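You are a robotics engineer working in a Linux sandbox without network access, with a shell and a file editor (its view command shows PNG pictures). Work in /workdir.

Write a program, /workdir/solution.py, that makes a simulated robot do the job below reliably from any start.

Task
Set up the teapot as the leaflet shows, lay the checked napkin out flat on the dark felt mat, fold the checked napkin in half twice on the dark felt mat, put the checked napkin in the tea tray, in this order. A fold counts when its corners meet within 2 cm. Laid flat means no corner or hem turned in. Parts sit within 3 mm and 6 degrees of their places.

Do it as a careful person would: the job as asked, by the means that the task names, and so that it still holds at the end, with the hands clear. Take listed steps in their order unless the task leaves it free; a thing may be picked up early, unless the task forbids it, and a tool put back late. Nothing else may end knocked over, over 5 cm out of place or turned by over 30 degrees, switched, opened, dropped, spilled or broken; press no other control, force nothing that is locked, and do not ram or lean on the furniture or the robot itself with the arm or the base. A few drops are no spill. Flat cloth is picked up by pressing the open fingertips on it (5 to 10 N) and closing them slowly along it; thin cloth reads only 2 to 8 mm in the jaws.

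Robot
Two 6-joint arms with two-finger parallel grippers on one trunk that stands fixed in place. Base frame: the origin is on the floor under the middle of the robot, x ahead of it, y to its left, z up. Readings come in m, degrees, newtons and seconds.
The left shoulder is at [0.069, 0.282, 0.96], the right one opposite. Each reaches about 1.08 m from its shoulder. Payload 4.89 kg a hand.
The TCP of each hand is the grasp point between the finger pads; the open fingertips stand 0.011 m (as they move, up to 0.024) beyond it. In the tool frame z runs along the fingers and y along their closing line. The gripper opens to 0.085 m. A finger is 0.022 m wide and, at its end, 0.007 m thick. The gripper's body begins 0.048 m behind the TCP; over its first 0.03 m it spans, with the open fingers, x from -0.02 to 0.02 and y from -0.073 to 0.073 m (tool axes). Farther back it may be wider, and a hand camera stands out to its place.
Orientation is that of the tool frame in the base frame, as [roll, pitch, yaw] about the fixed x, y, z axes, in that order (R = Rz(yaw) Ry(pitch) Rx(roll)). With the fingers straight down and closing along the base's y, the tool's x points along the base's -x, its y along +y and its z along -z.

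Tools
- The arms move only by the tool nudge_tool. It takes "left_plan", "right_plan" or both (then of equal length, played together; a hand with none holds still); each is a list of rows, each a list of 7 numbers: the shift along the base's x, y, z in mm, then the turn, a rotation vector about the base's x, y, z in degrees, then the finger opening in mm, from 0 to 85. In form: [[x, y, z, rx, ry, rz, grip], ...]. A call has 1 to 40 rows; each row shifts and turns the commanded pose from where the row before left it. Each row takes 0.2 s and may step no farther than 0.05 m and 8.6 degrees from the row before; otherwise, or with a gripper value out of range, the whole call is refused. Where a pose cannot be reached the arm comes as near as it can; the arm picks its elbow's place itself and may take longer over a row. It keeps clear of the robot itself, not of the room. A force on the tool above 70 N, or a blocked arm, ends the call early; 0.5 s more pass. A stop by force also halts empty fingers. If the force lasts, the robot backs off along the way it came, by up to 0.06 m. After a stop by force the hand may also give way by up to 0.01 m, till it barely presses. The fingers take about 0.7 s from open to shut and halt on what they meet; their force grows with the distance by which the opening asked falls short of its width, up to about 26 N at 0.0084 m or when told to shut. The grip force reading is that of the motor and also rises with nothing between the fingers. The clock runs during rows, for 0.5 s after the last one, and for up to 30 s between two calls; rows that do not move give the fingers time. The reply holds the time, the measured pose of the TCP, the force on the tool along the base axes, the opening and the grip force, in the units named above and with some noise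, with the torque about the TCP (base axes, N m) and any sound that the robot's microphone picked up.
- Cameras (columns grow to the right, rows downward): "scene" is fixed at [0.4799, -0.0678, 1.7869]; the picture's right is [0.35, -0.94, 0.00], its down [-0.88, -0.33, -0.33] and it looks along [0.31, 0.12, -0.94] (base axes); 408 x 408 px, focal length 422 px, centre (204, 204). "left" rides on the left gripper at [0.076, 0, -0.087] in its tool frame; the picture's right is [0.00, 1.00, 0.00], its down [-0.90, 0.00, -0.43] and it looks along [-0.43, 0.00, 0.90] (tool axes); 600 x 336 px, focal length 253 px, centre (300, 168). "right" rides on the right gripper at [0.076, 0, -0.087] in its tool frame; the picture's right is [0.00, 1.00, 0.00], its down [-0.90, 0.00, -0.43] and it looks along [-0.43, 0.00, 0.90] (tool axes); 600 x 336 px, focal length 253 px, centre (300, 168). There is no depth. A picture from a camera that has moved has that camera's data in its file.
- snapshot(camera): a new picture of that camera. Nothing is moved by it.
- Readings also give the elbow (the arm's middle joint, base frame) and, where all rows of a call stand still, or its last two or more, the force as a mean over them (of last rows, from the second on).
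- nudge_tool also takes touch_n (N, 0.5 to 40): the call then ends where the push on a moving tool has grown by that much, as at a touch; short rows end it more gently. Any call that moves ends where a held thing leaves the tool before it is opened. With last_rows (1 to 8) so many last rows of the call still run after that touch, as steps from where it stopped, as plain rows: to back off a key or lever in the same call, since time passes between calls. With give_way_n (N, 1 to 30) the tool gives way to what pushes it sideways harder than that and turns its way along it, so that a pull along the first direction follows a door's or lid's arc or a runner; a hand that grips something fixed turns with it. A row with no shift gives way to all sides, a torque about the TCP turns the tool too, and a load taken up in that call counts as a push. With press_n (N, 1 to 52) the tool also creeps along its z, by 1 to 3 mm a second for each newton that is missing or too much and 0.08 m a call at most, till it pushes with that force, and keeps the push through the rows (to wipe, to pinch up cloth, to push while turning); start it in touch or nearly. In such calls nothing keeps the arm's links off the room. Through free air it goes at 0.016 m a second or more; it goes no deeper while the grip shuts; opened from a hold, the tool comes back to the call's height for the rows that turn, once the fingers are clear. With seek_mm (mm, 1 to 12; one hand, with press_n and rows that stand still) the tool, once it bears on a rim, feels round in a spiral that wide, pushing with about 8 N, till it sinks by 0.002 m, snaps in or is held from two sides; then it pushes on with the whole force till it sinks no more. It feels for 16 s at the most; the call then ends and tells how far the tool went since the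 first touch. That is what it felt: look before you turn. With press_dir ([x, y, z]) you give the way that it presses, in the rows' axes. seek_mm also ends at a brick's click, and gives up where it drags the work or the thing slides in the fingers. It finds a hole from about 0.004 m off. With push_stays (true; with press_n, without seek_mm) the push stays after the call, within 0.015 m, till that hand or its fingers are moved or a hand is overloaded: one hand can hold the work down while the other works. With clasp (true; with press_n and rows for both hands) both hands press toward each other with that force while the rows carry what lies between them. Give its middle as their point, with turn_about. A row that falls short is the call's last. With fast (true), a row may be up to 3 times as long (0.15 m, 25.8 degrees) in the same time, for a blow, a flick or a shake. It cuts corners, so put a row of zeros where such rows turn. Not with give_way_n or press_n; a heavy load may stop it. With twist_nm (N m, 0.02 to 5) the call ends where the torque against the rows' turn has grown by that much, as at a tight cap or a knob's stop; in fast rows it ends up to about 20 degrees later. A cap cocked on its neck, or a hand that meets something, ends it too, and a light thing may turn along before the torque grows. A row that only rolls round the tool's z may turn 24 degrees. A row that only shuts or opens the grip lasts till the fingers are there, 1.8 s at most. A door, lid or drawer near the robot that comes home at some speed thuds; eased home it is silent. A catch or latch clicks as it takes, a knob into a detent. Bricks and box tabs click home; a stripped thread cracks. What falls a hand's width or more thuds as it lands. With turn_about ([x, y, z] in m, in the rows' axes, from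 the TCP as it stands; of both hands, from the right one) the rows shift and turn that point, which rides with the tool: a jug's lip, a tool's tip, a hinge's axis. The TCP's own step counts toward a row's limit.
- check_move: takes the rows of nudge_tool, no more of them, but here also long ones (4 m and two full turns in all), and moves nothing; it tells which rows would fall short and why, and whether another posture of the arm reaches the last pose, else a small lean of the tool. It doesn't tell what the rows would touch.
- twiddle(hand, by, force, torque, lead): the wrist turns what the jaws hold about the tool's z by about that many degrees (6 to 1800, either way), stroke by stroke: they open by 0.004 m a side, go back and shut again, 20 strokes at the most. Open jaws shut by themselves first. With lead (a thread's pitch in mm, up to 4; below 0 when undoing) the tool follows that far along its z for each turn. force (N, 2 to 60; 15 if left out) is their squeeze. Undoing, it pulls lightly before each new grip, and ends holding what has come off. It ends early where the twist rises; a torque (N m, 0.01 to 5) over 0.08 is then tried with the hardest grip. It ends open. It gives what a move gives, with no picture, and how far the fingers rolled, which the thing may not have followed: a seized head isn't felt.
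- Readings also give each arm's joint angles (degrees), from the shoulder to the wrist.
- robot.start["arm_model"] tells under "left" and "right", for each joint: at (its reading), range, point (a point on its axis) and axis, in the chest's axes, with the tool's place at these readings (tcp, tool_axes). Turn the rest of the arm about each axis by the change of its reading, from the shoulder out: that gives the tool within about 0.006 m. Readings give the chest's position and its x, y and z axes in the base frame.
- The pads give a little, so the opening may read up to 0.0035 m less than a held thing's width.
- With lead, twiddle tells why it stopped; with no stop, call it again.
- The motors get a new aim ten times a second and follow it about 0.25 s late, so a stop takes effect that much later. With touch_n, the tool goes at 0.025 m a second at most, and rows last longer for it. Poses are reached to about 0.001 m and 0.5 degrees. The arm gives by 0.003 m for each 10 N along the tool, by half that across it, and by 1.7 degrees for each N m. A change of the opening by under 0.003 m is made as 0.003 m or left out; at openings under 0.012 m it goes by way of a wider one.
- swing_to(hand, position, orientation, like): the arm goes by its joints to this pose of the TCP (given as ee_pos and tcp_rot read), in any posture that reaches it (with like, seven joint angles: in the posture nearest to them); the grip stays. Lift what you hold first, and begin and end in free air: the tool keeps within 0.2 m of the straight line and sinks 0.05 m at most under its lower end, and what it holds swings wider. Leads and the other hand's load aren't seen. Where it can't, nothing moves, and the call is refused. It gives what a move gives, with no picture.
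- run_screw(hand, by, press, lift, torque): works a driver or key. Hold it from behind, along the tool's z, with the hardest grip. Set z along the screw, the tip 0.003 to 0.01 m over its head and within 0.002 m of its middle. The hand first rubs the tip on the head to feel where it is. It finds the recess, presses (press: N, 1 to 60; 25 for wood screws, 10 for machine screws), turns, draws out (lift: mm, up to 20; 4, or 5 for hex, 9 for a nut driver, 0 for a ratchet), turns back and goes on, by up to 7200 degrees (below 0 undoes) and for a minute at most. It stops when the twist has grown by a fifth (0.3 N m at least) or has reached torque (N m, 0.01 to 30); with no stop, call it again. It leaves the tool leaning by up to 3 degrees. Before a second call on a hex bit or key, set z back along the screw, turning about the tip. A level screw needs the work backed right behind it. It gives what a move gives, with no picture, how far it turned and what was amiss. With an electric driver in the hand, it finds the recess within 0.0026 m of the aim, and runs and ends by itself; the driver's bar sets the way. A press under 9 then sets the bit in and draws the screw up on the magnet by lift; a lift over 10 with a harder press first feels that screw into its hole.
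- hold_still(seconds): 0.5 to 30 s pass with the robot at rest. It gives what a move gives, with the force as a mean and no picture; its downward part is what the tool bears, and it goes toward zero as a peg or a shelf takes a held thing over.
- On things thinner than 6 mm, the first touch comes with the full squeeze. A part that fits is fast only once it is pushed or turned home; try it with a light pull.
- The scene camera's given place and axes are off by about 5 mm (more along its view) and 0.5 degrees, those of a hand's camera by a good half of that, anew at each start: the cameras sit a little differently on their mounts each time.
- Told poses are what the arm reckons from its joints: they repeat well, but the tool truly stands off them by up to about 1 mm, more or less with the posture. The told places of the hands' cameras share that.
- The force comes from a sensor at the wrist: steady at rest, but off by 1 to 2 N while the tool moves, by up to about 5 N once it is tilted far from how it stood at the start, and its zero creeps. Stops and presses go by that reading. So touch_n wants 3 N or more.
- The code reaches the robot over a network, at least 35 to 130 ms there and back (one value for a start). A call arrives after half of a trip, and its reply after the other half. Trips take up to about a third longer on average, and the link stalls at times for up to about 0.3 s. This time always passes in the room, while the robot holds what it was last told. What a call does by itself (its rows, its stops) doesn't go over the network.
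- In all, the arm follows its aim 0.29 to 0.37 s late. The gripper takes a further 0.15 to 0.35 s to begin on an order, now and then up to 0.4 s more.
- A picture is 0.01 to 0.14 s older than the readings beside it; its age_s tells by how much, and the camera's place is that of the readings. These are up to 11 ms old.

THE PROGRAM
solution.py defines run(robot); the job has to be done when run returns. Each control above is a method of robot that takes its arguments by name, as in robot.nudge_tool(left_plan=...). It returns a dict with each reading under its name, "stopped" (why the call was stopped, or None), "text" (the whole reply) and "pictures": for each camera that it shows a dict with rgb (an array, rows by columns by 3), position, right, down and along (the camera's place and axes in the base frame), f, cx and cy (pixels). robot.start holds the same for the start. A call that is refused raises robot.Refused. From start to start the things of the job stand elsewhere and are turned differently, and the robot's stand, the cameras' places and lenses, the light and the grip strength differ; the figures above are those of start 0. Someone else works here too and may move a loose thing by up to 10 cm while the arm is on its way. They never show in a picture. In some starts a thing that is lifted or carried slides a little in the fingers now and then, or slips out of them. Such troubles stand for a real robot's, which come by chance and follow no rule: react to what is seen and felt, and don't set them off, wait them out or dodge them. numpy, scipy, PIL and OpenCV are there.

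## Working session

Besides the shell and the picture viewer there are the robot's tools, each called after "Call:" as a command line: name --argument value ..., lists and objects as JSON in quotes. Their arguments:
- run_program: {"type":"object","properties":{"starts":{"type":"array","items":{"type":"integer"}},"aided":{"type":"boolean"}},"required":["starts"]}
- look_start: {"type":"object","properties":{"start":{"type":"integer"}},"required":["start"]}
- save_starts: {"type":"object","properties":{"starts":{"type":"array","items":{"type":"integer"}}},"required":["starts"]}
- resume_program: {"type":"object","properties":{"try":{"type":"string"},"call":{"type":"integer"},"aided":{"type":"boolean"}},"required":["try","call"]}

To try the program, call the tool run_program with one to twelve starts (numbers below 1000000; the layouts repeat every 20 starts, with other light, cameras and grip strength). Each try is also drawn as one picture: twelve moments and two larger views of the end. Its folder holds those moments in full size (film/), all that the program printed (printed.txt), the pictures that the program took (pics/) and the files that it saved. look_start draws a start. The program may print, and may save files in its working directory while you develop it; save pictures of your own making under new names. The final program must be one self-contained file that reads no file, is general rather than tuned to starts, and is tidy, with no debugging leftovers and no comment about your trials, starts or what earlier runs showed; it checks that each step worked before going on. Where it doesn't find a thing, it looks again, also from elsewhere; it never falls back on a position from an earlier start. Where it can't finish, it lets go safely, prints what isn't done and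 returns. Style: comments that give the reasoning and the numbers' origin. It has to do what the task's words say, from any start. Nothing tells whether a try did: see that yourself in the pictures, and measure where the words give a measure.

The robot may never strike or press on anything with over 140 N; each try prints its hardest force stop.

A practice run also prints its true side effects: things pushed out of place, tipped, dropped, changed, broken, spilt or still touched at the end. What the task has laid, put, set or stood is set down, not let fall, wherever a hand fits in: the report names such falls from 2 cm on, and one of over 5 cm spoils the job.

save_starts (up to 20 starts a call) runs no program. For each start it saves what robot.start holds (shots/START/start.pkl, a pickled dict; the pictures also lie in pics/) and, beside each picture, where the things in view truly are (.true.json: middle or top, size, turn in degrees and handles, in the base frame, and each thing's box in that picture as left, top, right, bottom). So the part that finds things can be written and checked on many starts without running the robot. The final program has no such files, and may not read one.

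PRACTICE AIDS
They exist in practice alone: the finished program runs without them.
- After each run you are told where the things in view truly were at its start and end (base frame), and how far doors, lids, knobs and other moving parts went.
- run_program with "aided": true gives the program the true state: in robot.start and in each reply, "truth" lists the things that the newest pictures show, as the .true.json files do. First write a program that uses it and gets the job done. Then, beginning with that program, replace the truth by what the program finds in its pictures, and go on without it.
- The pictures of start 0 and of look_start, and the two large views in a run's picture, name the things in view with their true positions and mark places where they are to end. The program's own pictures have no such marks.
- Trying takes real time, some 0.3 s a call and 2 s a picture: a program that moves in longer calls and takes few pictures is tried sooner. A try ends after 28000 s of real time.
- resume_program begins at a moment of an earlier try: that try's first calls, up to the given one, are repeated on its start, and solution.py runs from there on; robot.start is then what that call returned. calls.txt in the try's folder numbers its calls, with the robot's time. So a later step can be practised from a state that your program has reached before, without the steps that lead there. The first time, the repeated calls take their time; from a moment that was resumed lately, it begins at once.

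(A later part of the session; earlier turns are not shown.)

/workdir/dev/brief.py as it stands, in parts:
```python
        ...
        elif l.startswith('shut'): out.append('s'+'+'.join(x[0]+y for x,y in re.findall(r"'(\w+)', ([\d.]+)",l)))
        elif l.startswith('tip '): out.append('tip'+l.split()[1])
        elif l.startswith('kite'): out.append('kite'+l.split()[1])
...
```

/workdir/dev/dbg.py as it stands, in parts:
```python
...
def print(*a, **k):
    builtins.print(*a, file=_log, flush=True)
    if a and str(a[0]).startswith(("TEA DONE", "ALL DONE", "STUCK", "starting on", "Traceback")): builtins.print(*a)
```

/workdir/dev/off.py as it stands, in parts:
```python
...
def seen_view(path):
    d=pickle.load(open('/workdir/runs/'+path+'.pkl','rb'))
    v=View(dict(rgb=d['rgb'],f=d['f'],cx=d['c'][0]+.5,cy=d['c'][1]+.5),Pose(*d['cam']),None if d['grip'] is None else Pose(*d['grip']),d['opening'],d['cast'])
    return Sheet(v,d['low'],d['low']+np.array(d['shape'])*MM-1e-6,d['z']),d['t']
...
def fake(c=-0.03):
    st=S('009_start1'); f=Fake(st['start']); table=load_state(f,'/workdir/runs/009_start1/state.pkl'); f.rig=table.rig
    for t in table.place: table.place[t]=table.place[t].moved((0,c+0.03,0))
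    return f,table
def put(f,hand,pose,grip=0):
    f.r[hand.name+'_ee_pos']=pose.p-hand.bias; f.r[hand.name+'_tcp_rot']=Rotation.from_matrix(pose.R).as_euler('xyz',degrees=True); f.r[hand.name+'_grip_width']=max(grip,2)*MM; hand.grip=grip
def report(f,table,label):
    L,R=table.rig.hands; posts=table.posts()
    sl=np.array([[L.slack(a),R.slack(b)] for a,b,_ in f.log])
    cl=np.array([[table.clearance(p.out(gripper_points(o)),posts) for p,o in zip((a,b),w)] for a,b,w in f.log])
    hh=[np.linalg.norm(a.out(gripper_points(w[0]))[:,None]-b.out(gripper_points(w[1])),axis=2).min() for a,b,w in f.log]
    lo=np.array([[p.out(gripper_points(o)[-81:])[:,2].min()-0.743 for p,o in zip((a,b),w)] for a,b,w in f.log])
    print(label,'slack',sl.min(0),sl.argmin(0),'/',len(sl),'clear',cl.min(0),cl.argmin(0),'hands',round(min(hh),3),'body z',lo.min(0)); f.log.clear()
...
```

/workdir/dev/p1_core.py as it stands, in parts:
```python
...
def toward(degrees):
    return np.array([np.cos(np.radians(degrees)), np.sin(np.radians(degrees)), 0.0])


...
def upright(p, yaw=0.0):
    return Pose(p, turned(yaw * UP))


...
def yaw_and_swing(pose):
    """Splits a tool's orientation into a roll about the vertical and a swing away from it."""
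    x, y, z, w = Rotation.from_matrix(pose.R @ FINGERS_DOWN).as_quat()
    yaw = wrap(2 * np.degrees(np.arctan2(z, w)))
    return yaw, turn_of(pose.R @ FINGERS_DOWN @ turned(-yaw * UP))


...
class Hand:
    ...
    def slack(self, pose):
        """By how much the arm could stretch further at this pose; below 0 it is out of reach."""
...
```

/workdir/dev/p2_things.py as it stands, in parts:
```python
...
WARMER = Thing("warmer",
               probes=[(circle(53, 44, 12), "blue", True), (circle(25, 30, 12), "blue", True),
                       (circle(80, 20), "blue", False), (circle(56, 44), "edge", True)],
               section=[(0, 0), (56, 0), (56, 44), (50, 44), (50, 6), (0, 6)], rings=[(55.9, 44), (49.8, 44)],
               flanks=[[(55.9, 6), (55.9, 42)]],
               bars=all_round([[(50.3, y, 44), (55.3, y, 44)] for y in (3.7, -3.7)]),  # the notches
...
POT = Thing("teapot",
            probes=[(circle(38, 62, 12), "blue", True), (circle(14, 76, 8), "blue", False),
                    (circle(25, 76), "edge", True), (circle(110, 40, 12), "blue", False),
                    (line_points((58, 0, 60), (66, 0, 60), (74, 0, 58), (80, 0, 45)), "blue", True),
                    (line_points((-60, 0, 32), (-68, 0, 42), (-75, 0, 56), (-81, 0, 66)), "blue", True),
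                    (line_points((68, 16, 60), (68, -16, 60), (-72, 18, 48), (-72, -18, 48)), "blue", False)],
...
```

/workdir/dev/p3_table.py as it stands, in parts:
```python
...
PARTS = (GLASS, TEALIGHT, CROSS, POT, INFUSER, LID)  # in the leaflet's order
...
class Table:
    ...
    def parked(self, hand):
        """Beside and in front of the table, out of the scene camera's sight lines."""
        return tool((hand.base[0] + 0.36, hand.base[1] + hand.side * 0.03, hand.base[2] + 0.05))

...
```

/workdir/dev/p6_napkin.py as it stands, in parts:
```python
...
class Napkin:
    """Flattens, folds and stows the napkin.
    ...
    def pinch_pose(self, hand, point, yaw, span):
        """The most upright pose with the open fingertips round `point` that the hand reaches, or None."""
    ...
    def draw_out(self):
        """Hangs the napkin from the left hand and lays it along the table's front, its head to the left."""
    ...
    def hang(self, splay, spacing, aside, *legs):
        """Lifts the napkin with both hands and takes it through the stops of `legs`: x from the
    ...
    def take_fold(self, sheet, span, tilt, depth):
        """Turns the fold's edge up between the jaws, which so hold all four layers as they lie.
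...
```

```bash
cd /workdir/dev; cat > f7.py <<'EOF'
from off import *
import lib; lib.snap=lambda *a:None
for c in (0.07,-0.03,-0.13):
    f,table=fake(c); n=Napkin(table); L,R=table.rig.hands
    for t in PARTS: table.place[t]=upright(table.place[WARMER].p+(0,0,0.05 if t is POT else 0),-90)
    put(f,R,table.parked(R),85); n.holds=lambda h:True
    for p,yaw in (((0.743,0.05,0),90),((0.87,c-0.08,0),-135),((0.74,0.1,0),-30)):
        pose=n.pinch_pose(L,np.array(p),yaw,42)
        if pose is None: print('none',c,p); continue
        put(f,L,pose); n.draw_out(); report(f,table,'draw')
    put(f,R,n.pinch_pose(R,np.array((0.743,-0.03,0)),90,42))
    n.hang(0,0.3,0.02,[(-0.05, 0.23, 10), (0.17, 0.21, 30)], [(0.165, 0.187, 30), (0.01, 0.147, 25), (-0.13, 0.035, 5), (-0.175, 0.012, 0)]); report(f,table,'tri')
    sh,_=seen_view('072_start37/21look'); put(f,L,table.parked(L),85)
    n.take_fold(sh,34,10,26); print(np.array([[*(b.p*1000).round(1),w[1]] for a,b,w in f.log[-16:]])[:, [0,2,3]].T); f.log.clear()
EOF
python f7.py
```

```text
draw slack [0.0293 0.4419] [29  0] / 59 clear [0.0961 0.1   ] [0 0] hands 0.396 body z [0.0682 0.3151]
draw slack [0.0081 0.4419] [2 0] / 54 clear [0.0792 0.1   ] [0 0] hands 0.396 body z [0.0682 0.3151]
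draw slack [0.0293 0.4419] [24  0] / 54 clear [0.1 0.1] [0 0] hands 0.396 body z [0.0682 0.3151]
tri slack [0.0692 0.0235] [23 25] / 43 clear [0.1    0.0526] [ 0 40] hands 0.216 body z [0.0829 0.0825]
shut [('right', 2.0, 0.0)]
[[771.6 771.6 771.6 773.4 775.3 777.2 779.  780.9 780.9 786.6 786.6 786.6 786.6 786.6 786.6 786.6]
 [773.5 773.5 773.8 773.8 773.8 773.8 773.8 773.8 773.8 774.1 774.1 777.1 777.1 777.1 777.1 777.1]
 [ 34.   34.   34.   29.8  25.6  21.4  17.2  13.   13.    2.    2.    2.    2.    2.    2.    2. ]]
draw slack [0.0293 0.4419] [29  0] / 59 clear [0.1 0.1] [0 0] hands 0.396 body z [0.0682 0.3151]
none -0.03 (0.87, -0.11, 0)
draw slack [0.0293 0.4419] [24  0] / 54 clear [0.1 0.1] [0 0] hands 0.396 body z [0.0682 0.3151]
tri slack [0.0422 0.0493] [26 26] / 46 clear [0.1    0.0526] [ 0 43] hands 0.216 body z [0.0829 0.0825]
shut [('right', 2.0, 0.0)]
[[771.6 771.6 771.6 773.4 775.3 777.2 779.  780.9 780.9 786.6 786.6 786.6 786.6 786.6 786.6 786.6]
 [773.5 773.5 773.8 773.8 773.8 773.8 773.8 773.8 773.8 774.1 774.1 777.1 777.1 777.1 777.1 777.1]
 [ 34.   34.   34.   29.8  25.6  21.4  17.2  13.   13.    2.    2.    2.    2.    2.    2.    2. ]]
draw slack [0.0293 0.4419] [29  0] / 59 clear [0.1 0.1] [0 0] hands 0.396 body z [0.0682 0.3151]
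none -0.13 (0.87, -0.21000000000000002, 0)
draw slack [0.0293 0.4419] [24  0] / 54 clear [0.1 0.1] [0 0] hands 0.396 body z [0.0682 0.3151]
tri slack [0.0222 0.0739] [30 30] / 50 clear [0.1    0.0526] [ 0 47] hands 0.216 body z [0.0829 0.0825]
shut [('right', 2.0, 0.0)]
[[771.6 771.6 771.6 773.4 775.3 777.2 779.  780.9 780.9 786.6 786.6 786.6 786.6 786.6 786.6 786.6]
 [773.5 773.5 773.8 773.8 773.8 773.8 773.8 773.8 773.8 774.1 774.1 777.1 777.1 777.1 777.1 777.1]
 [ 34.   34.   34.   29.8  25.6  21.4  17.2  13.   13.    2.    2.    2.    2.    2.    2.    2. ]]
```

```bash
cd /workdir/dev; cat > f8.py <<'EOF'
from off import *
for c in (0.07,-0.03,-0.08,-0.13):
    f,table=fake(c); n=Napkin(table); L,R=table.rig.hands
    for t in PARTS: table.place[t]=upright(table.place[WARMER].p+(0,0,0.05 if t is POT else 0),-90)
    k=np.array((0.903,0.7*c-0.045+0.068,0))
    for inset in (0.034,0.06):
        p=n.pinch_pose(L,k+inset*toward(-135),-135,42); print(c,inset,None if p is None else (yaw_and_swing(p),L.slack(p)))
EOF
python f8.py
```

```text
0.07 0.034 ((np.float64(-135.0), array([0., 0., 0.])), np.float64(0.026126016504248728))
0.07 0.06 ((np.float64(-135.0), array([0., 0., 0.])), np.float64(0.03501275363153056))
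-0.03 0.034 ((np.float64(-135.0), array([ 10.6066, -10.6066,   0.    ])), np.float64(0.012388427277200242))
-0.03 0.06 ((np.float64(-135.0), array([ 7.0711, -7.0711,  0.    ])), np.float64(0.013094351743485944))
-0.08 0.034 None
-0.08 0.06 None
-0.13 0.034 None
-0.13 0.06 None
```

Call:
run_program --starts '[40,43,45,46,47,48,50,51,53,54,55,64]' --aided true

```text
start 40: the program ran to its end; ended at 1900 s after 935 calls; force stops 0; side effects: wj napkin is still touched; picture: runs/075_start40/film.png
truly, at the start (base frame, m): tealight glass middle [0.765, -0.06, 0.749], turned -12.0 degrees; tealight middle [0.672, -0.007, 0.751], turned 19.0 degrees; warmer cross middle [0.703, 0.22, 0.75], turned 25.0 degrees; teapot middle [0.952, 0.131, 0.781], turned -160.0 degrees; tea infuser middle [0.86, -0.037, 0.773], turned 97.0 degrees; teapot lid middle [0.784, 0.054, 0.759], turned -47.0 degrees; checked napkin middle [0.793, 0.402, 0.757], its own corners [[0.72, 0.49, 0.741], [0.764, 0.375, 0.743], [0.844, 0.32, 0.784], [0.82, 0.459, 0.741]], 30% lying open; dark felt mat top [0.828, 0.07, 0.743], turned 180.0 degrees; tea tray top [0.843, -0.26, 0.746], turned 180.0 degrees; tea tray middle [0.843, -0.26, 0.752], turned -90.0 degrees
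truly, at the end (base frame, m): warmer cross middle [0.971, -0.261, 0.789], turned 0.0 degrees; teapot middle [0.969, -0.26, 0.834], turned -90.0 degrees; tea infuser middle [0.968, -0.261, 0.852], turned 86.0 degrees; teapot lid middle [0.969, -0.262, 0.891], turned -70.0 degrees; checked napkin middle [0.706, 0.092, 0.75], its own corners [[0.827, 0.096, 0.747], [0.654, -0.053, 0.768], [0.823, 0.095, 0.747], [0.638, 0.263, 0.758]], 43% lying open; dark felt mat top [0.828, 0.07, 0.743], turned 180.0 degrees; tea tray top [0.843, -0.26, 0.746], turned 180.0 degrees; tea tray middle [0.843, -0.26, 0.752], turned -90.0 degrees; tea warmer middle [0.97, -0.26, 0.768], turned -90.0 degrees; tea set leaflet middle [1.182, 0.039, 0.873], turned -92.0 degrees
TEA DONE 395.9
ALL DONE 759.0
starting on the napkin again: no corner was to be had as it lay
starting on the napkin again: it does not come out flat
starting on the napkin again: it does not come out flat
starting on the napkin again: it does not come out flat
starting on the napkin again: a corner could not be pinched up
starting on the napkin again: the top layer falls short
STUCK TimeUp()

start 43: the program ran to its end; ended at 1901 s after 897 calls; force stops 0; side effects: wj napkin is still touched; picture: runs/075_start43/film.png
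truly, at the start (base frame, m): tealight glass middle [0.712, -0.075, 0.749], turned 95.0 degrees; tealight middle [0.748, -0.198, 0.751], turned -11.0 degrees; warmer cross middle [0.742, 0.103, 0.75], turned -165.0 degrees; teapot middle [0.949, -0.011, 0.781], turned 2.0 degrees; tea infuser middle [0.919, -0.175, 0.773], turned 117.0 degrees; teapot lid middle [0.811, -0.122, 0.759], turned -95.0 degrees; checked napkin middle [0.782, 0.302, 0.757], its own corners [[0.75, 0.406, 0.741], [0.749, 0.27, 0.743], [0.795, 0.205, 0.741], [0.832, 0.363, 0.741]], 30% lying open; dark felt mat top [0.828, -0.03, 0.743], turned 180.0 degrees; tea tray top [0.843, -0.36, 0.746], turned 180.0 degrees; tea tray middle [0.843, -0.36, 0.752], turned -90.0 degrees
truly, at the end (base frame, m): warmer cross middle [0.97, -0.36, 0.789], turned -180.0 degrees; teapot middle [0.97, -0.358, 0.834], turned -89.0 degrees; tea infuser middle [0.97, -0.36, 0.852], turned 107.0 degrees; teapot lid middle [0.971, -0.36, 0.891], turned -113.0 degrees; checked napkin middle [0.74, -0.128, 1.008], its own corners [[0.771, -0.152, 0.845], [0.799, -0.128, 0.944], [0.749, -0.061, 1.149], [0.724, -0.098, 0.955]], 12% lying open; tea tray top [0.843, -0.36, 0.746], turned 180.0 degrees
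TEA DONE 325.1
starting on the napkin again: the corners do not meet
starting on the napkin again: the corners do not meet
starting on the napkin again: it does not come out flat
ALL DONE 1755.1
starting on the napkin again: no corner was to be had as it lay
STUCK TimeUp()

start 45: the program ran to its end; ended at 305 s after 167 calls; force stops 0; side effects: none; picture: runs/075_start45/film.png
truly, at the start (base frame, m): tealight glass middle [0.698, -0.155, 0.749], turned 68.0 degrees; tealight middle [0.727, -0.084, 0.751], turned -179.0 degrees; warmer cross middle [0.779, 0.058, 0.75], turned -91.0 degrees; teapot middle [0.927, 0.021, 0.781], turned -106.0 degrees; tea infuser middle [0.808, -0.121, 0.773], turned -174.0 degrees; teapot lid middle [0.928, -0.162, 0.759], turned -149.0 degrees; checked napkin middle [0.785, 0.303, 0.759], its own corners [[0.717, 0.389, 0.766], [0.751, 0.278, 0.743], [0.798, 0.203, 0.741], [0.827, 0.344, 0.742]], 28% lying open; dark felt mat top [0.828, -0.03, 0.743], turned 180.0 degrees; tea tray top [0.843, -0.36, 0.746], turned 180.0 degrees
truly, at the end (base frame, m): tealight glass middle [0.971, -0.361, 0.758], turned 48.0 degrees; tealight middle [0.896, -0.295, 0.754], turned -76.0 degrees; warmer cross middle [0.779, 0.058, 0.75], turned -91.0 degrees; teapot middle [0.927, 0.021, 0.781], turned -106.0 degrees; tea infuser middle [0.808, -0.121, 0.773], turned -174.0 degrees; teapot lid middle [0.928, -0.162, 0.759], turned -149.0 degrees; checked napkin middle [0.785, 0.303, 0.759], its own corners [[0.717, 0.389, 0.766], [0.751, 0.278, 0.743], [0.798, 0.203, 0.741], [0.827, 0.344, 0.742]], 28% lying open; dark felt mat top [0.828, -0.03, 0.743], turned 180.0 degrees; tea tray top [0.843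, -0.36, 0.746], turned 180.0 degrees; tea tray middle [0.843, -0.36, 0.752], turned -90.0 degrees; tea warmer middle [0.971, -0.36, 0.768], turned -90.0 degrees; tea set leaflet middle [1.16, -0.025, 0.873], turned -88.0 degrees
STUCK Stuck('the tealight is not to be found')

start 46: the program ran to its end; ended at 1901 s after 937 calls; force stops 0; side effects: wj napkin is still touched; picture: runs/075_start46/film.png
truly, at the start (base frame, m): tealight glass middle [0.933, -0.15, 0.749], turned -108.0 degrees; tealight middle [0.999, -0.013, 0.751], turned 115.0 degrees; warmer cross middle [0.765, 0.065, 0.75], turned -92.0 degrees; teapot middle [0.908, 0.011, 0.781], turned -90.0 degrees; tea infuser middle [0.698, -0.092, 0.773], turned 26.0 degrees; teapot lid middle [0.795, -0.135, 0.759], turned -32.0 degrees; checked napkin middle [0.803, 0.327, 0.759], its own corners [[0.783, 0.429, 0.741], [0.772, 0.307, 0.743], [0.78, 0.251, 0.756], [0.863, 0.396, 0.741]], 27% lying open; dark felt mat top [0.828, -0.03, 0.743], turned 180.0 degrees; tea tray top [0.843, -0.36, 0.746], turned 180.0 degrees; tea tray middle [0.843, -0.36, 0.752], turned -90.0 degrees; tea warmer middle [0.971, -0.36, 0.768], turned -90.0 degrees
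truly, at the end (base frame, m): warmer cross middle [0.97, -0.361, 0.789], turned -90.0 degrees; teapot middle [0.97, -0.358, 0.834], turned -89.0 degrees; tea infuser middle [0.971, -0.359, 0.852], turned 2.0 degrees; teapot lid middle [0.971, -0.359, 0.891], turned -50.0 degrees; checked napkin middle [0.699, -0.022, 0.75], its own corners [[0.827, -0.026, 0.749], [0.636, 0.148, 0.742], [0.814, -0.026, 0.745], [0.654, -0.186, 0.763]], 45% lying open; dark felt mat top [0.828, -0.03, 0.743], turned 180.0 degrees; tea tray top [0.843, -0.36, 0.746], turned 180.0 degrees; tea tray middle [0.843, -0.36, 0.752], turned -90.0 degrees; tea warmer middle [0.971, -0.36, 0.768], turned -90.0 degrees; tea set leaflet middle [1.176, -0.076, 0.873], turned -87.0 degrees
TEA DONE 424.4
starting on the napkin again: the corners do not meet
starting on the napkin again: the top layer falls short
starting on the napkin again: no corner was to be had as it lay
ALL DONE 1655.4
starting on the napkin again: no corner was to be had as it lay
STUCK TimeUp()

start 47: the program ran to its end; ended at 1900 s after 901 calls; force stops 0; side effects: none; picture: runs/075_start47/film.png
truly, at the start (base frame, m): tealight glass middle [0.668, -0.081, 0.749], turned 130.0 degrees; tealight middle [1.001, -0.109, 0.751], turned 118.0 degrees; warmer cross middle [0.752, 0.076, 0.75], turned 114.0 degrees; teapot middle [0.948, 0.077, 0.781], turned -155.0 degrees; tea infuser middle [0.911, -0.114, 0.773], turned -136.0 degrees; teapot lid middle [0.789, -0.079, 0.759], turned 61.0 degrees; checked napkin middle [0.816, 0.335, 0.758], its own corners [[0.718, 0.397, 0.741], [0.789, 0.305, 0.743], [0.846, 0.247, 0.741], [0.857, 0.427, 0.741]], 32% lying open; dark felt mat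 top [0.828, -0.03, 0.743], turned 180.0 degrees; tea tray top [0.843, -0.36, 0.746], turned 180.0 degrees; tea tray middle [0.843, -0.36, 0.752], turned -90.0 degrees
truly, at the end (base frame, m): warmer cross middle [0.97, -0.36, 0.789], turned 90.0 degrees; teapot middle [0.971, -0.359, 0.834], turned -90.0 degrees; tea infuser middle [0.971, -0.361, 0.852], turned -152.0 degrees; teapot lid middle [0.972, -0.361, 0.891], turned 37.0 degrees; checked napkin middle [0.815, -0.005, 0.745], its own corners [[0.96, -0.043, 0.744], [0.954, -0.044, 0.758], [0.749, 0.132, 0.751], [0.747, 0.132, 0.744]], 52% lying open; dark felt mat top [0.828, -0.03, 0.743], turned 180.0 degrees; tea tray top [0.843, -0.36, 0.746], turned 180.0 degrees; tea tray middle [0.843, -0.36, 0.752], turned -90.0 degrees; tea warmer middle [0.971, -0.36, 0.768], turned -90.0 degrees; tea set leaflet middle [1.175, -0.077, 0.873], turned -91.0 degrees
TEA DONE 338.0
starting on the napkin again: the corners do not meet
starting on the napkin again: the corners do not meet
starting on the napkin again: the corners do not meet
STUCK TimeUp()

start 48: the program ran to its end; ended at 1901 s after 933 calls; force stops 0; side effects: wj napkin is still touched; picture: runs/075_start48/film.png
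truly, at the start (base frame, m): tealight glass middle [0.67, -0.046, 0.749], turned 72.0 degrees; tealight middle [0.829, -0.07, 0.751], turned 175.0 degrees; warmer cross middle [0.748, 0.065, 0.75], turned -90.0 degrees; teapot middle [0.93, 0.078, 0.781], turned 158.0 degrees; tea infuser middle [0.922, -0.088, 0.773], turned -173.0 degrees; teapot lid middle [0.779, -0.152, 0.759], turned -84.0 degrees; checked napkin middle [0.805, 0.324, 0.759], its own corners [[0.777, 0.434, 0.741], [0.749, 0.311, 0.742], [0.784, 0.226, 0.741], [0.874, 0.367, 0.741]], 30% lying open; dark felt mat top [0.828, -0.03, 0.743], turned 180.0 degrees; tea tray top [0.843, -0.36, 0.746], turned 180.0 degrees; tea tray middle [0.843, -0.36, 0.752], turned -90.0 degrees
truly, at the end (base frame, m): tealight glass middle [0.972, -0.361, 0.758], turned 44.0 degrees; warmer cross middle [0.971, -0.361, 0.789], turned -90.0 degrees; teapot middle [0.969, -0.36, 0.834], turned -89.0 degrees; tea infuser middle [0.97, -0.362, 0.852], turned 169.0 degrees; teapot lid middle [0.971, -0.362, 0.891], turned -96.0 degrees; checked napkin middle [0.838, -0.068, 0.749], its own corners [[0.899, -0.005, 0.747], [0.903, -0.004, 0.744], [0.893, -0.003, 0.745], [0.891, -0.015, 0.759]], 24% lying open; dark felt mat top [0.828, -0.03, 0.743], turned 180.0 degrees; tea tray top [0.843, -0.36, 0.746], turned 180.0 degrees; tea set leaflet middle [1.175, -0.053, 0.873], turned -92.0 degrees; tea tray middle [0.843, -0.36, 0.752], turned -90.0 degrees; tea warmer middle [0.971, -0.36, 0.768], turned -90.0 degrees
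TEA DONE 334.0
ALL DONE 688.4
starting on the napkin again: no corner was to be had as it lay
starting on the napkin again: it does not come out flat
ALL DONE 1409.3
starting on the napkin again: no corner was to be had as it lay
starting on the napkin again: the top layer falls short
STUCK TimeUp()

start 50: the program ran to its end; ended at 1904 s after 894 calls; force stops 0; side effects: wj napkin is still touched; picture: runs/075_start50/film.png
truly, at the start (base frame, m): tealight glass middle [0.746, -0.104, 0.749], turned 79.0 degrees; tealight middle [0.743, -0.184, 0.751], turned -108.0 degrees; warmer cross middle [0.735, 0.061, 0.75], turned -54.0 degrees; teapot middle [0.934, 0.004, 0.781], turned -88.0 degrees; tea infuser middle [0.939, -0.146, 0.773], turned -177.0 degrees; teapot lid middle [0.861, -0.152, 0.759], turned -76.0 degrees; checked napkin middle [0.814, 0.241, 0.758], its own corners [[0.786, 0.351, 0.741], [0.784, 0.232, 0.743], [0.807, 0.132, 0.745], [0.854, 0.306, 0.741]], 32% lying open; dark felt mat top [0.828, -0.03, 0.743], turned 180.0 degrees; tea tray top [0.843, -0.36, 0.746], turned 180.0 degrees; tea tray middle [0.843, -0.36, 0.752], turned -90.0 degrees
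truly, at the end (base frame, m): teapot middle [0.971, -0.359, 0.834], turned -90.0 degrees; tea infuser middle [0.972, -0.361, 0.852], turned 169.0 degrees; teapot lid middle [0.973, -0.362, 0.891], turned -92.0 degrees; checked napkin middle [0.848, -0.065, 0.745], its own corners [[0.716, -0.175, 0.744], [0.958, -0.176, 0.744], [0.976, 0.075, 0.75], [0.707, 0.064, 0.745]], 86% lying open; dark felt mat top [0.828, -0.03, 0.743], turned 180.0 degrees; tea warmer middle [0.971, -0.36, 0.768], turned -90.0 degrees; tea tray middle [0.843, -0.36, 0.752], turned -90.0 degrees; tea set leaflet middle [1.17, -0.043, 0.873], turned -85.0 degrees
TEA DONE 325.7
starting on the napkin again: the top layer falls short
starting on the napkin again: it does not come out flat
starting on the napkin again: the top layer falls short
starting on the napkin again: no corner was to be had as it lay
STUCK TimeUp()

start 51: the program ran to its end; ended at 1900 s after 942 calls; force stops 0; side effects: wj napkin is still touched; picture: runs/075_start51/film.png
truly, at the start (base frame, m): tealight glass middle [0.764, -0.11, 0.749], turned 86.0 degrees; tealight middle [0.715, -0.172, 0.751], turned 4.0 degrees; warmer cross middle [0.753, 0.022, 0.75], turned 163.0 degrees; teapot middle [0.908, 0.011, 0.781], turned -90.0 degrees; tea infuser middle [0.878, -0.174, 0.773], turned 168.0 degrees; teapot lid middle [1.004, -0.019, 0.759], turned 92.0 degrees; checked napkin middle [0.811, 0.292, 0.758], its own corners [[0.741, 0.372, 0.741], [0.78, 0.262, 0.743], [0.853, 0.217, 0.77], [0.821, 0.366, 0.741]], 28% lying open; dark felt mat top [0.828, -0.03, 0.743], turned 180.0 degrees; tea tray top [0.843, -0.36, 0.746], turned 180.0 degrees; tea tray middle [0.843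, -0.36, 0.752], turned -90.0 degrees
truly, at the end (base frame, m): warmer cross middle [0.971, -0.361, 0.789], turned 90.0 degrees; teapot middle [0.971, -0.359, 0.834], turned -90.0 degrees; tea infuser middle [0.972, -0.359, 0.852], turned 154.0 degrees; teapot lid middle [0.973, -0.359, 0.891], turned 73.0 degrees; checked napkin middle [0.815, -0.007, 0.745], its own corners [[0.749, 0.131, 0.749], [0.96, -0.041, 0.744], [0.958, -0.046, 0.755], [0.752, 0.126, 0.754]], 52% lying open; dark felt mat top [0.828, -0.03, 0.743], turned 180.0 degrees; tea tray top [0.843, -0.36, 0.746], turned 180.0 degrees; tea tray middle [0.843, -0.36, 0.752], turned -90.0 degrees; tea warmer middle [0.971, -0.36, 0.768], turned -90.0 degrees; tea set leaflet middle [1.172, -0.077, 0.873], turned -90.0 degrees
TEA DONE 375.0
starting on the napkin again: the top layer falls short
starting on the napkin again: no corner was to be had as it lay
ALL DONE 1177.6
starting on the napkin again: no corner was to be had as it lay
starting on the napkin again: the corners do not meet
STUCK TimeUp()

start 53: the program ran to its end; ended at 1901 s after 896 calls; force stops 0; side effects: wj napkin is still touched; picture: runs/075_start53/film.png
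truly, at the start (base frame, m): tealight glass middle [0.715, -0.113, 0.749], turned 80.0 degrees; tealight middle [0.657, -0.196, 0.751], turned 58.0 degrees; warmer cross middle [0.716, 0.1, 0.75], turned -143.0 degrees; teapot middle [0.931, 0.012, 0.781], turned 115.0 degrees; tea infuser middle [0.927, -0.154, 0.773], turned 3.0 degrees; teapot lid middle [0.842, -0.149, 0.759], turned 177.0 degrees; checked napkin middle [0.847, 0.278, 0.756], its own corners [[0.785, 0.392, 0.741], [0.798, 0.27, 0.743], [0.857, 0.139, 0.745], [0.923, 0.352, 0.741]], 38% lying open; dark felt mat top [0.828, -0.03, 0.743], turned -180.0 degrees; tea tray top [0.843, -0.36, 0.746], turned -180.0 degrees; tea tray middle [0.843, -0.36, 0.752], turned -90.0 degrees
truly, at the end (base frame, m): warmer cross middle [0.97, -0.36, 0.789], turned -180.0 degrees; teapot middle [0.969, -0.359, 0.834], turned -91.0 degrees; tea infuser middle [0.969, -0.36, 0.852], turned -11.0 degrees; teapot lid middle [0.969, -0.359, 0.891], turned 162.0 degrees; checked napkin middle [0.801, -0.062, 0.746], its own corners [[0.665, 0.074, 0.744], [0.924, 0.077, 0.744], [0.943, -0.198, 0.749], [0.676, -0.181, 0.763]], 91% lying open; dark felt mat top [0.828, -0.03, 0.743], turned -180.0 degrees; tea tray top [0.843, -0.36, 0.746], turned -180.0 degrees; tea tray middle [0.843, -0.36, 0.752], turned -90.0 degrees
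TEA DONE 340.7
ALL DONE 717.9
starting on the napkin again: no corner was to be had as it lay
starting on the napkin again: it did not open into a triangle
starting on the napkin again: the corners do not meet
starting on the napkin again: the napkin slipped
starting on the napkin again: it does not come out flat
STUCK TimeUp()

start 54: the program ran to its end; ended at 1900 s after 914 calls; force stops 0; side effects: wj napkin is still touched; picture: runs/075_start54/film.png
truly, at the start (base frame, m): tealight glass middle [0.713, -0.222, 0.749], turned 45.0 degrees; tealight middle [0.983, -0.206, 0.751], turned -133.0 degrees; warmer cross middle [0.757, -0.084, 0.75], turned -16.0 degrees; teapot middle [0.962, -0.058, 0.781], turned -4.0 degrees; tea infuser middle [0.891, -0.208, 0.773], turned 111.0 degrees; teapot lid middle [0.87, 0.064, 0.759], turned -111.0 degrees; checked napkin middle [0.844, 0.24, 0.755], its own corners [[0.797, 0.345, 0.741], [0.814, 0.224, 0.741], [0.883, 0.107, 0.741], [0.896, 0.313, 0.741]], 36% lying open; dark felt mat top [0.828, -0.08, 0.743], turned -180.0 degrees; tea tray top [0.843, -0.41, 0.746], turned -180.0 degrees; tea tray middle [0.843, -0.41, 0.752], turned -90.0 degrees
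truly, at the end (base frame, m): warmer cross middle [0.969, -0.41, 0.789], turned 0.0 degrees; teapot middle [0.969, -0.408, 0.834], turned -90.0 degrees; tea infuser middle [0.969, -0.41, 0.852], turned 97.0 degrees; teapot lid middle [0.969, -0.409, 0.891], turned -141.0 degrees; checked napkin middle [0.709, -0.069, 0.749], its own corners [[0.728, 0.111, 0.744], [0.815, -0.067, 0.744], [0.655, -0.245, 0.765], [0.793, -0.079, 0.77]], 45% lying open; dark felt mat top [0.828, -0.08, 0.743], turned -180.0 degrees; tea tray top [0.843, -0.41, 0.746], turned -180.0 degrees; tea tray middle [0.843, -0.41, 0.752], turned -90.0 degrees; tea warmer middle [0.971, -0.41, 0.768], turned -90.0 degrees; tea set leaflet middle [1.181, -0.088, 0.873], turned -90.0 degrees
TEA DONE 319.0
starting on the napkin again: the top layer falls short
starting on the napkin again: no corner was to be had as it lay
starting on the napkin again: the corners do not meet
starting on the napkin again: no corner was to be had as it lay
starting on the napkin again: what was taken for a corner was none
starting on the napkin again: it does not come out flat
STUCK TimeUp()

start 55: the program ran to its end; ended at 1902 s after 938 calls; force stops 0; side effects: wj napkin is still touched; picture: runs/075_start55/film.png
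truly, at the start (base frame, m): tealight glass middle [0.823, 0.168, 0.749], turned 99.0 degrees; tealight middle [0.924, -0.092, 0.751], turned -139.0 degrees; warmer cross middle [0.67, 0.049, 0.75], turned -171.0 degrees; teapot middle [0.916, 0.046, 0.781], turned 89.0 degrees; tea infuser middle [0.794, 0.083, 0.773], turned 12.0 degrees; teapot lid middle [0.716, -0.102, 0.759], turned -150.0 degrees; checked napkin middle [0.833, 0.335, 0.758], its own corners [[0.843, 0.445, 0.741], [0.804, 0.326, 0.743], [0.809, 0.24, 0.741], [0.897, 0.381, 0.741]], 30% lying open; dark felt mat top [0.828, 0.02, 0.743], turned 180.0 degrees; tea tray top [0.843, -0.31, 0.746], turned 180.0 degrees; tea tray middle [0.843, -0.31, 0.752], turned -90.0 degrees; tea warmer middle [0.971, -0.31, 0.768], turned -90.0 degrees
truly, at the end (base frame, m): tealight glass middle [0.97, -0.31, 0.758], turned 53.0 degrees; warmer cross middle [0.97, -0.311, 0.789], turned 180.0 degrees; teapot middle [0.97, -0.31, 0.834], turned -89.0 degrees; tea infuser middle [0.97, -0.311, 0.852], turned -10.0 degrees; teapot lid middle [0.97, -0.311, 0.891], turned -166.0 degrees; checked napkin middle [0.68, 0.052, 0.75], its own corners [[0.776, 0.049, 0.758], [0.589, 0.207, 0.753], [0.798, 0.077, 0.744], [0.657, -0.121, 0.754]], 42% lying open; dark felt mat top [0.828, 0.02, 0.743], turned 180.0 degrees; tea tray top [0.843, -0.31, 0.746], turned 180.0 degrees; tea tray middle [0.843, -0.31, 0.752], turned -90.0 degrees; tea warmer middle [0.971, -0.31, 0.768], turned -90.0 degrees; tea set leaflet middle [1.155, 0.098, 0.873], turned -89.0 degrees
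TEA DONE 392.4
starting on the napkin again: the top layer falls short
ALL DONE 1194.8
starting on the napkin again: no corner was to be had as it lay
starting on the napkin again: it does not come out flat
starting on the napkin again: a corner could not be pinched up
STUCK TimeUp()

start 64: the program ran to its end; ended at 1901 s after 951 calls; force stops 0; side effects: wj napkin is still touched; picture: runs/075_start64/film.png
truly, at the start (base frame, m): tealight glass middle [0.646, -0.201, 0.749], turned -111.0 degrees; tealight middle [0.833, -0.253, 0.751], turned -98.0 degrees; warmer cross middle [0.73, -0.063, 0.75], turned -102.0 degrees; teapot middle [0.942, -0.09, 0.781], turned 131.0 degrees; tea infuser middle [0.747, -0.221, 0.773], turned 59.0 degrees; teapot lid middle [0.948, -0.255, 0.759], turned 104.0 degrees; checked napkin middle [0.815, 0.193, 0.757], its own corners [[0.764, 0.285, 0.743], [0.777, 0.164, 0.743], [0.816, 0.112, 0.743], [0.869, 0.241, 0.741]], 30% lying open; dark felt mat top [0.828, -0.13, 0.743], turned 180.0 degrees; tea tray top [0.843, -0.46, 0.746], turned 180.0 degrees; tea tray middle [0.843, -0.46, 0.752], turned -90.0 degrees
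truly, at the end (base frame, m): warmer cross middle [0.969, -0.46, 0.789], turned -90.0 degrees; teapot middle [0.97, -0.459, 0.834], turned -90.0 degrees; tea infuser middle [0.971, -0.461, 0.852], turned 41.0 degrees; teapot lid middle [0.972, -0.461, 0.891], turned 92.0 degrees; checked napkin middle [0.693, -0.105, 0.749], its own corners [[0.818, -0.108, 0.749], [0.653, -0.269, 0.769], [0.807, -0.096, 0.747], [0.606, 0.05, 0.751]], 43% lying open; dark felt mat top [0.828, -0.13, 0.743], turned 180.0 degrees; tea tray top [0.843, -0.46, 0.746], turned 180.0 degrees; tea tray middle [0.843, -0.46, 0.752], turned -90.0 degrees; tea warmer middle [0.971, -0.46, 0.768], turned -90.0 degrees; tea set leaflet middle [1.185, -0.189, 0.873], turned -88.0 degrees
TEA DONE 320.2
starting on the napkin again: the corners do not meet
starting on the napkin again: it does not come out flat
starting on the napkin again: it does not come out flat
starting on the napkin again: a corner could not be pinched up
starting on the napkin again: no corner was to be had as it lay
starting on the napkin again: the top layer falls short
STUCK TimeUp()
```

```bash
cd /workdir/dev; sed -i "s/        elif l.startswith('tip ')/        elif l.startswith('short'): out.append('sh'+','.join('%.0f'%float(x) for x in re.findall(r'-?[\\\\d.]+',l)[:2])+'c'+l.split()[-1])\n        elif l.startswith('NIP'): out.append(l.replace(' ','_'))\n        elif l.startswith('tip ')/" brief.py; python brief.py 075 40 43 46 47 48 50 51 53 54 55 64 | sed -E 's/b\[[0-9,]*\]//g; s/ <AGAIN/\n      <AGAIN/g'
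```

```text
40 : <TEA DONE 395.9> sl2.4 kite0.332 sr2.0 tip0.24 sl2.0 [11]0.837/19OUT [11]0.837/19OUT [12]0.961/7 [13]0.975/7 sl2.0+r2.0 F[15]141x282=>7(z7) sr1.5+l1.2 F[21]143x148=>19(z6) sh2,15c0.311 NIP_34_10_26 sr3.6 F[25]142x144=>15(z16) sh5,3c0.338 <ALL DONE 759.0> sr1.5
      <AGAIN: no corner was to be had as it > sl2.4 kite0.303 sr2.0 tip0.215 sl2.4 [37]0.621/24 [37]0.621/24 [38]0.807/10 [38]0.807/10
      <AGAIN: it does not come out flat> sl2.0 kite0.324 sr3.6 tip0.216 sl2.0
      <AGAIN: it does not come out flat> sl2.4 kite0.293 sr2.0 tip0.202 sl2.0 [61]0.587/27 [61]0.587/27
      <AGAIN: it does not come out flat> sl0.0 sl2.0 kite0.296
      <AGAIN: a corner could not be pinched > sl3.2 kite0.316 sr1.5 sr2.0 tip0.216 sl2.0 [78]0.849/30 [78]0.849/30 [79]0.933/17 [79]0.933/17 [80]0.957/12 [81]0.958/11 sl2.4+r2.0 F[83]141x278=>16(z14) sr2.0+l2.0 F[89]143x148=>27(z20) sh6,16c0.327
      <AGAIN: the top layer falls short> sl2.0 kite0.324 sr0.0 sr2.0 tip0.228 <STUCK TimeUp()>
43 : <TEA DONE 325.1> sl2.3 kite0.345 sr2.0 tip0.237 sl5.3 sl2.0 [12]0.787/36 [12]0.787/36 [13]0.965/7 [14]0.969/6 sl2.0+r2.0 F[17]142x282=>5(z4) sr2.0+l3.3 F[23]138x159=>13(z6)
      <AGAIN: the corners do not meet> sl2.0 kite0.329 sr2.0 tip0.241 sl2.0 [34]0.79/33 [34]0.79/33 [35]0.959/7 [36]0.96/7 sl2.0+r2.0 F[38]143x282=>8(z5) sr0.0+l3.3 f2no F[43]142x260=>7(z5)
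      <AGAIN: the corners do not meet> sl1.7 kite0.307 sr4.3 tip0.212 sl1.7 [54]0.764/51 [54]0.764/51 [55]0.924/18 [55]0.924/18 [56]0.952/13 [56]0.952/13 [57]0.951/15 [57]0.951/15 [58]0.948/13 [58]0.948/13 [59]0.966/9 [60]0.966/8 [61]0.953/12 [61]0.953/12 [62]0.971/7 [63]0.97/7
      <AGAIN: it does not come out flat> sl2.0 kite0.348 sr2.0 tip0.237 sl1.7 [75]0.865/15 [75]0.865/15 [76]0.963/7 [77]0.964/6 sl2.0+r2.0 F[79]141x282=>6(z5) sr2.0+l3.3 F[85]144x145=>13(z9) sh7,6c0.348 NIP_32_11_15 sr4.3 F[89]142x144=>10(z11) sh6,5c0.349 <ALL DONE 1755.1> sr4.0
      <AGAIN: no corner was to be had as it > sl5.0 kite0.201 sl2.3 <STUCK TimeUp()>
46 : <TEA DONE 424.4> sl2.1 kite0.336 sr2.1 tip0.24 sl2.1 [11]0.829/16OUT [11]0.829/16OUT [12]0.968/8 [13]0.968/8 sl2.1+r2.1 F[15]140x284=>8(z5) sr0.0+l3.6 f2no F[20]143x272=>8(z5)
      <AGAIN: the corners do not meet> sl1.1 sl1.5 sl2.1 kite0.324 sr0.0 sr2.1 tip0.228 sl2.1 [34]0.794/38 [34]0.794/38 [35]0.968/9 [36]0.965/7 sl2.1+r2.1 F[38]143x278=>3(z9) sr1.5+l4.7 F[44]147x147=>10(z5) sh8,7c0.349 NIP_28_12_20 sr1.5 F[46]146x147=>13(z4) sh8,7c0.352 NIP_34_10_26 sr2.1 F[50]147x155=>22(z8) sh16,10c0.328
      <AGAIN: the top layer falls short> sr2.1
      <AGAIN: no corner was to be had as it > sl6.8 kite0.304 sr2.5 tip0.2 sl1.5 sl5.5 sl2.1 [64]0.725/27 [64]0.725/27 [65]0.962/9 [66]0.962/9 sl2.1+r2.1 F[68]140x287=>9(z7) sr1.5+l3.6 F[74]143x151=>19(z11) sh2,12c0.332 NIP_34_10_26 sr2.1 F[78]149x150=>17(z13) sh10,7c0.345 <ALL DONE 1655.4> sr2.9
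      <AGAIN: no corner was to be had as it > sl0.0 sl2.1 kite0.264 sl2.1 kite0.33 sr0.0 sr2.1 tip0.221 <STUCK TimeUp()>
47 : <TEA DONE 338.0> sl2.4 kite0.319 sr2.0 tip0.243 sl2.0 [11]0.839/29 [11]0.839/29 [12]0.956/5 [13]0.957/5 sl2.0+r2.0 F[15]140x281=>12(z10) sr2.4+l0.0 f2no F[21]148x277=>9(z8)
      <AGAIN: the corners do not meet> sl2.0 kite0.338 sr2.4 tip0.229 sl2.0 [32]0.769/42 [32]0.769/42 [33]0.885/22 [33]0.885/22 [34]0.948/18 [34]0.948/18 [35]0.939/14 [35]0.939/14 [36]0.963/11 [37]0.963/10 sl2.0+r2.0 F[40]140x280=>15(z13) sr0.0+l0.0 f2no F[46]141x278=>16(z13) sr2.4+l0.0 f2no F[51]148x264=>16(z14)
      <AGAIN: the corners do not meet> sl3.2 kite0.349 sr2.4 tip0.231 sl2.0 [62]0.72/45 [62]0.72/45 [63]0.892/14 [63]0.892/14 [64]0.939/12 [64]0.939/12 [65]0.942/10 [65]0.942/10 [66]0.947/12 [66]0.947/12 [67]0.962/6 [68]0.965/6 sl2.4+r2.0 F[71]141x283=>10(z9) sr0.0+l0.0 f2no F[77]144x281=>13(z11) sr2.4+l0.0 f2no F[82]146x274=>13(z11)
      <AGAIN: the corners do not meet> sl1.5 sl2.4 kite0.326 sr2.0 tip0.22 sl2.0 [94]0.807/27 [94]0.807/27 [95]0.953/8 [95]0.953/8 [96]0.956/12 [97]0.956/10 sl2.0+r2.4 <STUCK TimeUp()>
48 : <TEA DONE 334.0> sl2.4 kite0.332 sr2.0 tip0.243 sl2.0 [11]0.838/22 [11]0.838/22 [12]0.958/6 [13]0.964/6 sl2.0+r2.0 F[15]140x284=>11(z8) sr1.6+l2.4 F[21]141x156=>16(z10) sh8,2c0.325 NIP_28_12_20 sr2.8 F[25]143x146=>12(z14) sh5,4c0.349 <ALL DONE 688.4> sr4.4
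      <AGAIN: no corner was to be had as it > sl0.0 sl2.8 kite0.208 sl2.0 kite0.328 sr1.6 tip0.197 sl2.0
      <AGAIN: it does not come out flat> sl2.0 kite0.283 sl2.4 kite0.329 sr2.8 tip0.223 sl1.2 sl2.4 [54]0.78/33 [54]0.78/33 [55]0.935/10 [55]0.935/10 [56]0.967/13 [57]0.968/13 [58]0.97/10 [58]0.97/10 sl2.0+r2.0 F[60]141x288=>15(z14) sr1.6+l2.0 F[66]142x147=>24(z21) sh5,9c0.307 NIP_34_10_26 sr2.4 F[70]141x146=>23(z24) sh2,8c0.354 <ALL DONE 1409.3> sr1.6
      <AGAIN: no corner was to be had as it > sl2.4 kite0.245 sl0.0 sl1.6 kite0.334 sr0.0 sr2.0 tip0.222 sl2.4 [86]0.779/23 [86]0.779/23 [87]0.96/7 [88]0.96/7 sl2.0+r2.0 F[90]142x282=>8(z11) sr1.6+l3.6 F[96]147x148=>21(z15) sh8,15c0.325
      <AGAIN: the top layer falls short> <STUCK TimeUp()>
50 : <TEA DONE 325.7> sl2.3 kite0.351 sr2.0 tip0.244 sl2.0 [11]0.817/22 [11]0.817/22 [12]0.945/10 [12]0.945/10 [13]0.958/8 [14]0.962/8 sl2.0+r2.0 F[17]141x282=>11(z8) sr1.6+l2.3 F[23]139x155=>20(z9) sh7,18c0.339
      <AGAIN: the top layer falls short> sl1.6 kite0.23 sl1.2 sl2.3 kite0.23 sl0.0 sl1.2 sl2.3 kite0.264 sl2.0 kite0.25 sl3.5 kite0.32 sr0.0 sr2.0 tip0.215 sl2.0 [46]0.721/19 [46]0.721/19 [47]0.796/15 [47]0.796/15
      <AGAIN: it does not come out flat> sl1.6 kite0.327 sr0.0 sr2.0 tip0.209 sl2.0 [60]0.776/34 [60]0.776/34 [61]0.956/8 [62]0.969/5 sl2.0+r2.0 F[64]140x282=>13(z1) sr2.3+l2.3 F[70]142x147=>12(z4) sh8,3c0.343 NIP_34_10_26 sr0.0 F[72]142x148=>12(z3) sh8,3c0.351 NIP_34_10_26 sr2.7 F[76]144x145=>33(z7) sh25,11c0.263
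      <AGAIN: the top layer falls short> sr2.3
      <AGAIN: no corner was to be had as it > sl6.2 kite0.28 sl0.0 sl2.0 kite0.286 sr1.6 tip0.221 sl2.3 [91]0.722/25 [91]0.722/25 [92]0.863/7 [92]0.863/7 <STUCK TimeUp()>
51 : <TEA DONE 375.0> sl2.4 kite0.339 sr1.9 tip0.242 sl1.9 [11]0.848/23OUT [11]0.848/23OUT [12]0.959/9 [13]0.962/9 sl1.9+r1.9 F[15]141x282=>11(z9) sr1.6+l4.1 F[21]146x150=>18(z9) sh5,9c0.346 NIP_34_10_26 sr2.4 F[25]145x147=>29(z13) sh17,7c0.306
      <AGAIN: the top layer falls short> sr3.5
      <AGAIN: no corner was to be had as it > sl1.9 kite0.267 sl2.4 kite0.333 sr1.9 tip0.209 sl1.9 [39]0.723/40 [39]0.723/40 [40]0.931/12 [40]0.931/12 [41]0.957/11 [42]0.959/8 sl1.9+r2.4 F[44]140x285=>13(z7) sr1.9+l2.4 F[50]139x152=>17(z15) sh9,1c0.331 NIP_32_11_15 sr3.5 F[54]141x146=>18(z15) sh10,2c0.318 <ALL DONE 1177.6> sr11.9
      <AGAIN: no corner was to be had as it > sl3.2 kite0.214 sl2.4 kite0.286 sl1.9 kite0.329 sr2.4 tip0.232 sl2.4 [70]0.736/35 [70]0.736/35 [71]0.926/15 [71]0.926/15 [72]0.955/9 [73]0.961/11 sl1.9+r1.9 F[75]142x281=>18(z13) sr1.9+l2.7 F[81]184x190=>123(z4)
      <AGAIN: the corners do not meet> sl1.9 kite0.341 sr1.9 tip0.239 sl1.9 [92]0.833/25 [92]0.833/25 [93]0.96/11 [94]0.967/10 sl1.9+r1.9 F[96]142x283=>12(z9) <STUCK TimeUp()>
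53 : <TEA DONE 340.7> sl2.4 kite0.308 sr2.4 tip0.217 sl1.9 [11]0.721/41 [11]0.721/41 [12]0.972/7 [13]0.973/5 sl2.4+r1.9 F[15]140x280=>2(z1) sr1.7+l2.9 F[21]144x144=>11(z5) sh4,6c0.354 NIP_32_11_15 sr3.1 F[25]142x143=>8(z9) sh4,5c0.351 <ALL DONE 717.9> sr1.7
      <AGAIN: no corner was to be had as it > sl1.9 kite0.209 sl4.8 kite0.314 sr2.4 tip0.188
      <AGAIN: it did not open into a triangl> sl1.9 kite0.348 sr3.1 tip0.229 sl1.9 [46]0.791/35 [46]0.791/35 [47]0.93/19 [47]0.93/19 [48]0.966/8 [49]0.967/7 sl1.9+r1.9 F[51]141x288=>18(z11) sr1.7+l0.0 f2no F[56]142x272=>17(z11)
      <AGAIN: the corners do not meet> sl1.7 kite0.311 sr1.9 <lost None [1.7, 0.7]>
      <AGAIN: the napkin slipped> sl1.9 kite0.345 sr1.9 tip0.242 sl2.4 [71]0.842/17 [71]0.842/17 [72]0.951/5 [72]0.951/5 [73]0.957/6 [74]0.972/5 [75]0.959/6 [76]0.971/5OUT [77]0.969/5 [78]0.974/5 [79]0.964/9 [80]0.973/4OUT [81]0.968/8 [82]0.973/4OUT [83]0.971/5 [84]0.979/4OUT
      <AGAIN: it does not come out flat> <STUCK TimeUp()>
54 : <TEA DONE 319.0> sl2.0 kite0.346 sr2.0 tip0.242 sl2.0 [11]0.853/37 [11]0.853/37 [12]0.949/16 [12]0.949/16 [13]0.959/11 [14]0.959/11 sl2.3+r2.3 F[17]142x281=>6(z5) sr1.6+l5.1 F[23]144x147=>12(z8) sh3,7c0.35 NIP_28_12_20 sr2.7 F[27]146x147=>23(z12) sh13,7c0.296
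      <AGAIN: the top layer falls short> sr1.6
      <AGAIN: no corner was to be had as it > sl4.3 kite0.121 sl2.0 kite0.224 sl6.2 kite0.287 sr2.0 tip0.224 sl2.0 [43]0.813/24 [43]0.813/24 [44]0.965/11 [45]0.966/10 sl2.0+r2.0 F[48]141x278=>9(z7) sr2.3+l2.7 F[54]142x144=>11(z10) sh5,3c0.348 NIP_34_10_26 sr2.7 F[58]145x162=>49(z6)
      <AGAIN: the corners do not meet> sr3.9
      <AGAIN: no corner was to be had as it > sl2.7 kite0.225 sl2.0 kite0.236 sl2.0 kite0.255 sl2.7 kite0.243 sl2.3 kite0.249
      <AGAIN: what was taken for a corner wa> sl1.2 sl1.6 kite0.302 sr2.0 tip0.228 sl2.3 [82]0.785/18 [82]0.785/18 [83]0.891/6 [83]0.891/6 [84]0.902/6 [84]0.902/6
      <AGAIN: it does not come out flat> sl2.0 kite0.335 sr2.3 tip0.223 sl5.1 sl2.3 <STUCK TimeUp()>
55 : <TEA DONE 392.4> sl1.9 kite0.323 sr2.5 tip0.209 sl1.9 [11]0.672/43OUT [11]0.672/43OUT [12]0.878/21 [12]0.878/21 [13]0.93/20 [13]0.93/20 [14]0.971/11 [15]0.971/10 sl2.5+r1.9 F[17]140x278=>16(z14) sr1.5+l2.8 F[23]141x150=>20(z3) sh4,10c0.33 NIP_32_11_15 sr1.5 F[25]141x145=>36(z2) sh23,-2c0.253
      <AGAIN: the top layer falls short> sl1.9 kite0.34 sr1.5 sr2.5 tip0.21 sl1.9 [37]0.664/33 [37]0.664/33 [38]0.967/7 [39]0.969/8 sl2.5+r1.9 F[41]142x287=>12(z10) sr1.9+l2.5 F[47]144x147=>19(z14) sh7,7c0.348 NIP_28_12_20 sr3.1 F[51]142x147=>18(z16) sh4,10c0.353 <ALL DONE 1194.8> sr1.5
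      <AGAIN: no corner was to be had as it > sl0.9 sl3.1 kite0.204 sl3.7 kite0.28 sl0.0 sl1.9 kite0.323 sr0.0 sr0.9 sr1.9 tip0.224 sl1.9
      <AGAIN: it does not come out flat> sl10.9 kite0.323 sr1.5 sr1.9 tip0.209 sl2.8 sl2.8 sl3.7 sl5.6
      <AGAIN: a corner could not be pinched > sl1.9 kite0.306 sr1.9 tip0.192 <STUCK TimeUp()>
64 : <TEA DONE 320.2> sl2.5 kite0.295 sr2.8 tip0.229 sl0.8 sl0.0 sl2.0 [13]0.725/40 [13]0.725/40 [14]0.948/7 [14]0.948/7 [15]0.956/5 [16]0.956/4 [17]0.973/7 [17]0.973/7 sl2.0+r2.0 F[20]142x279=>17(z13) sr1.7+l3.6 F[26]143x158=>24(z3)
      <AGAIN: the corners do not meet> sl1.7 kite0.298 sr3.1 tip0.21 sl1.7 [37]0.599/34 [37]0.599/34 [38]0.781/26 [38]0.781/26
      <AGAIN: it does not come out flat> sl5.9 kite0.321 sr2.0 tip0.196 sl2.0
      <AGAIN: it does not come out flat> sl7.3 kite0.189
      <AGAIN: a corner could not be pinched > sr2.5
      <AGAIN: no corner was to be had as it > sl12.9 kite0.312 sr1.1 sr2.0 tip0.214 sl2.5 [67]0.776/24 [67]0.776/24 [68]0.95/11 [68]0.95/11 [69]0.969/9 [70]0.97/9 sl2.0+r2.0 F[73]140x282=>6(z8) sr2.8+l0.0 f2no F[79]143x276=>9(z7) sr2.5+l2.8 F[85]141x147=>13(z11) sh7,3c0.337 NIP_34_10_26 sr0.0 F[87]141x146=>17(z13) sh5,4c0.331 NIP_34_10_26 sr0.0 F[89]141x146=>19(z13) sh3,8c0.33 NIP_37_8_20 sr1.7 F[91]141x146=>23(z15) sh15,7c0.334
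      <AGAIN: the top layer falls short> sl2.0 kite0.251 sl0.0 sl2.5 kite0.302 sr1.1 sr2.0 tip0.219 <STUCK TimeUp()>
```

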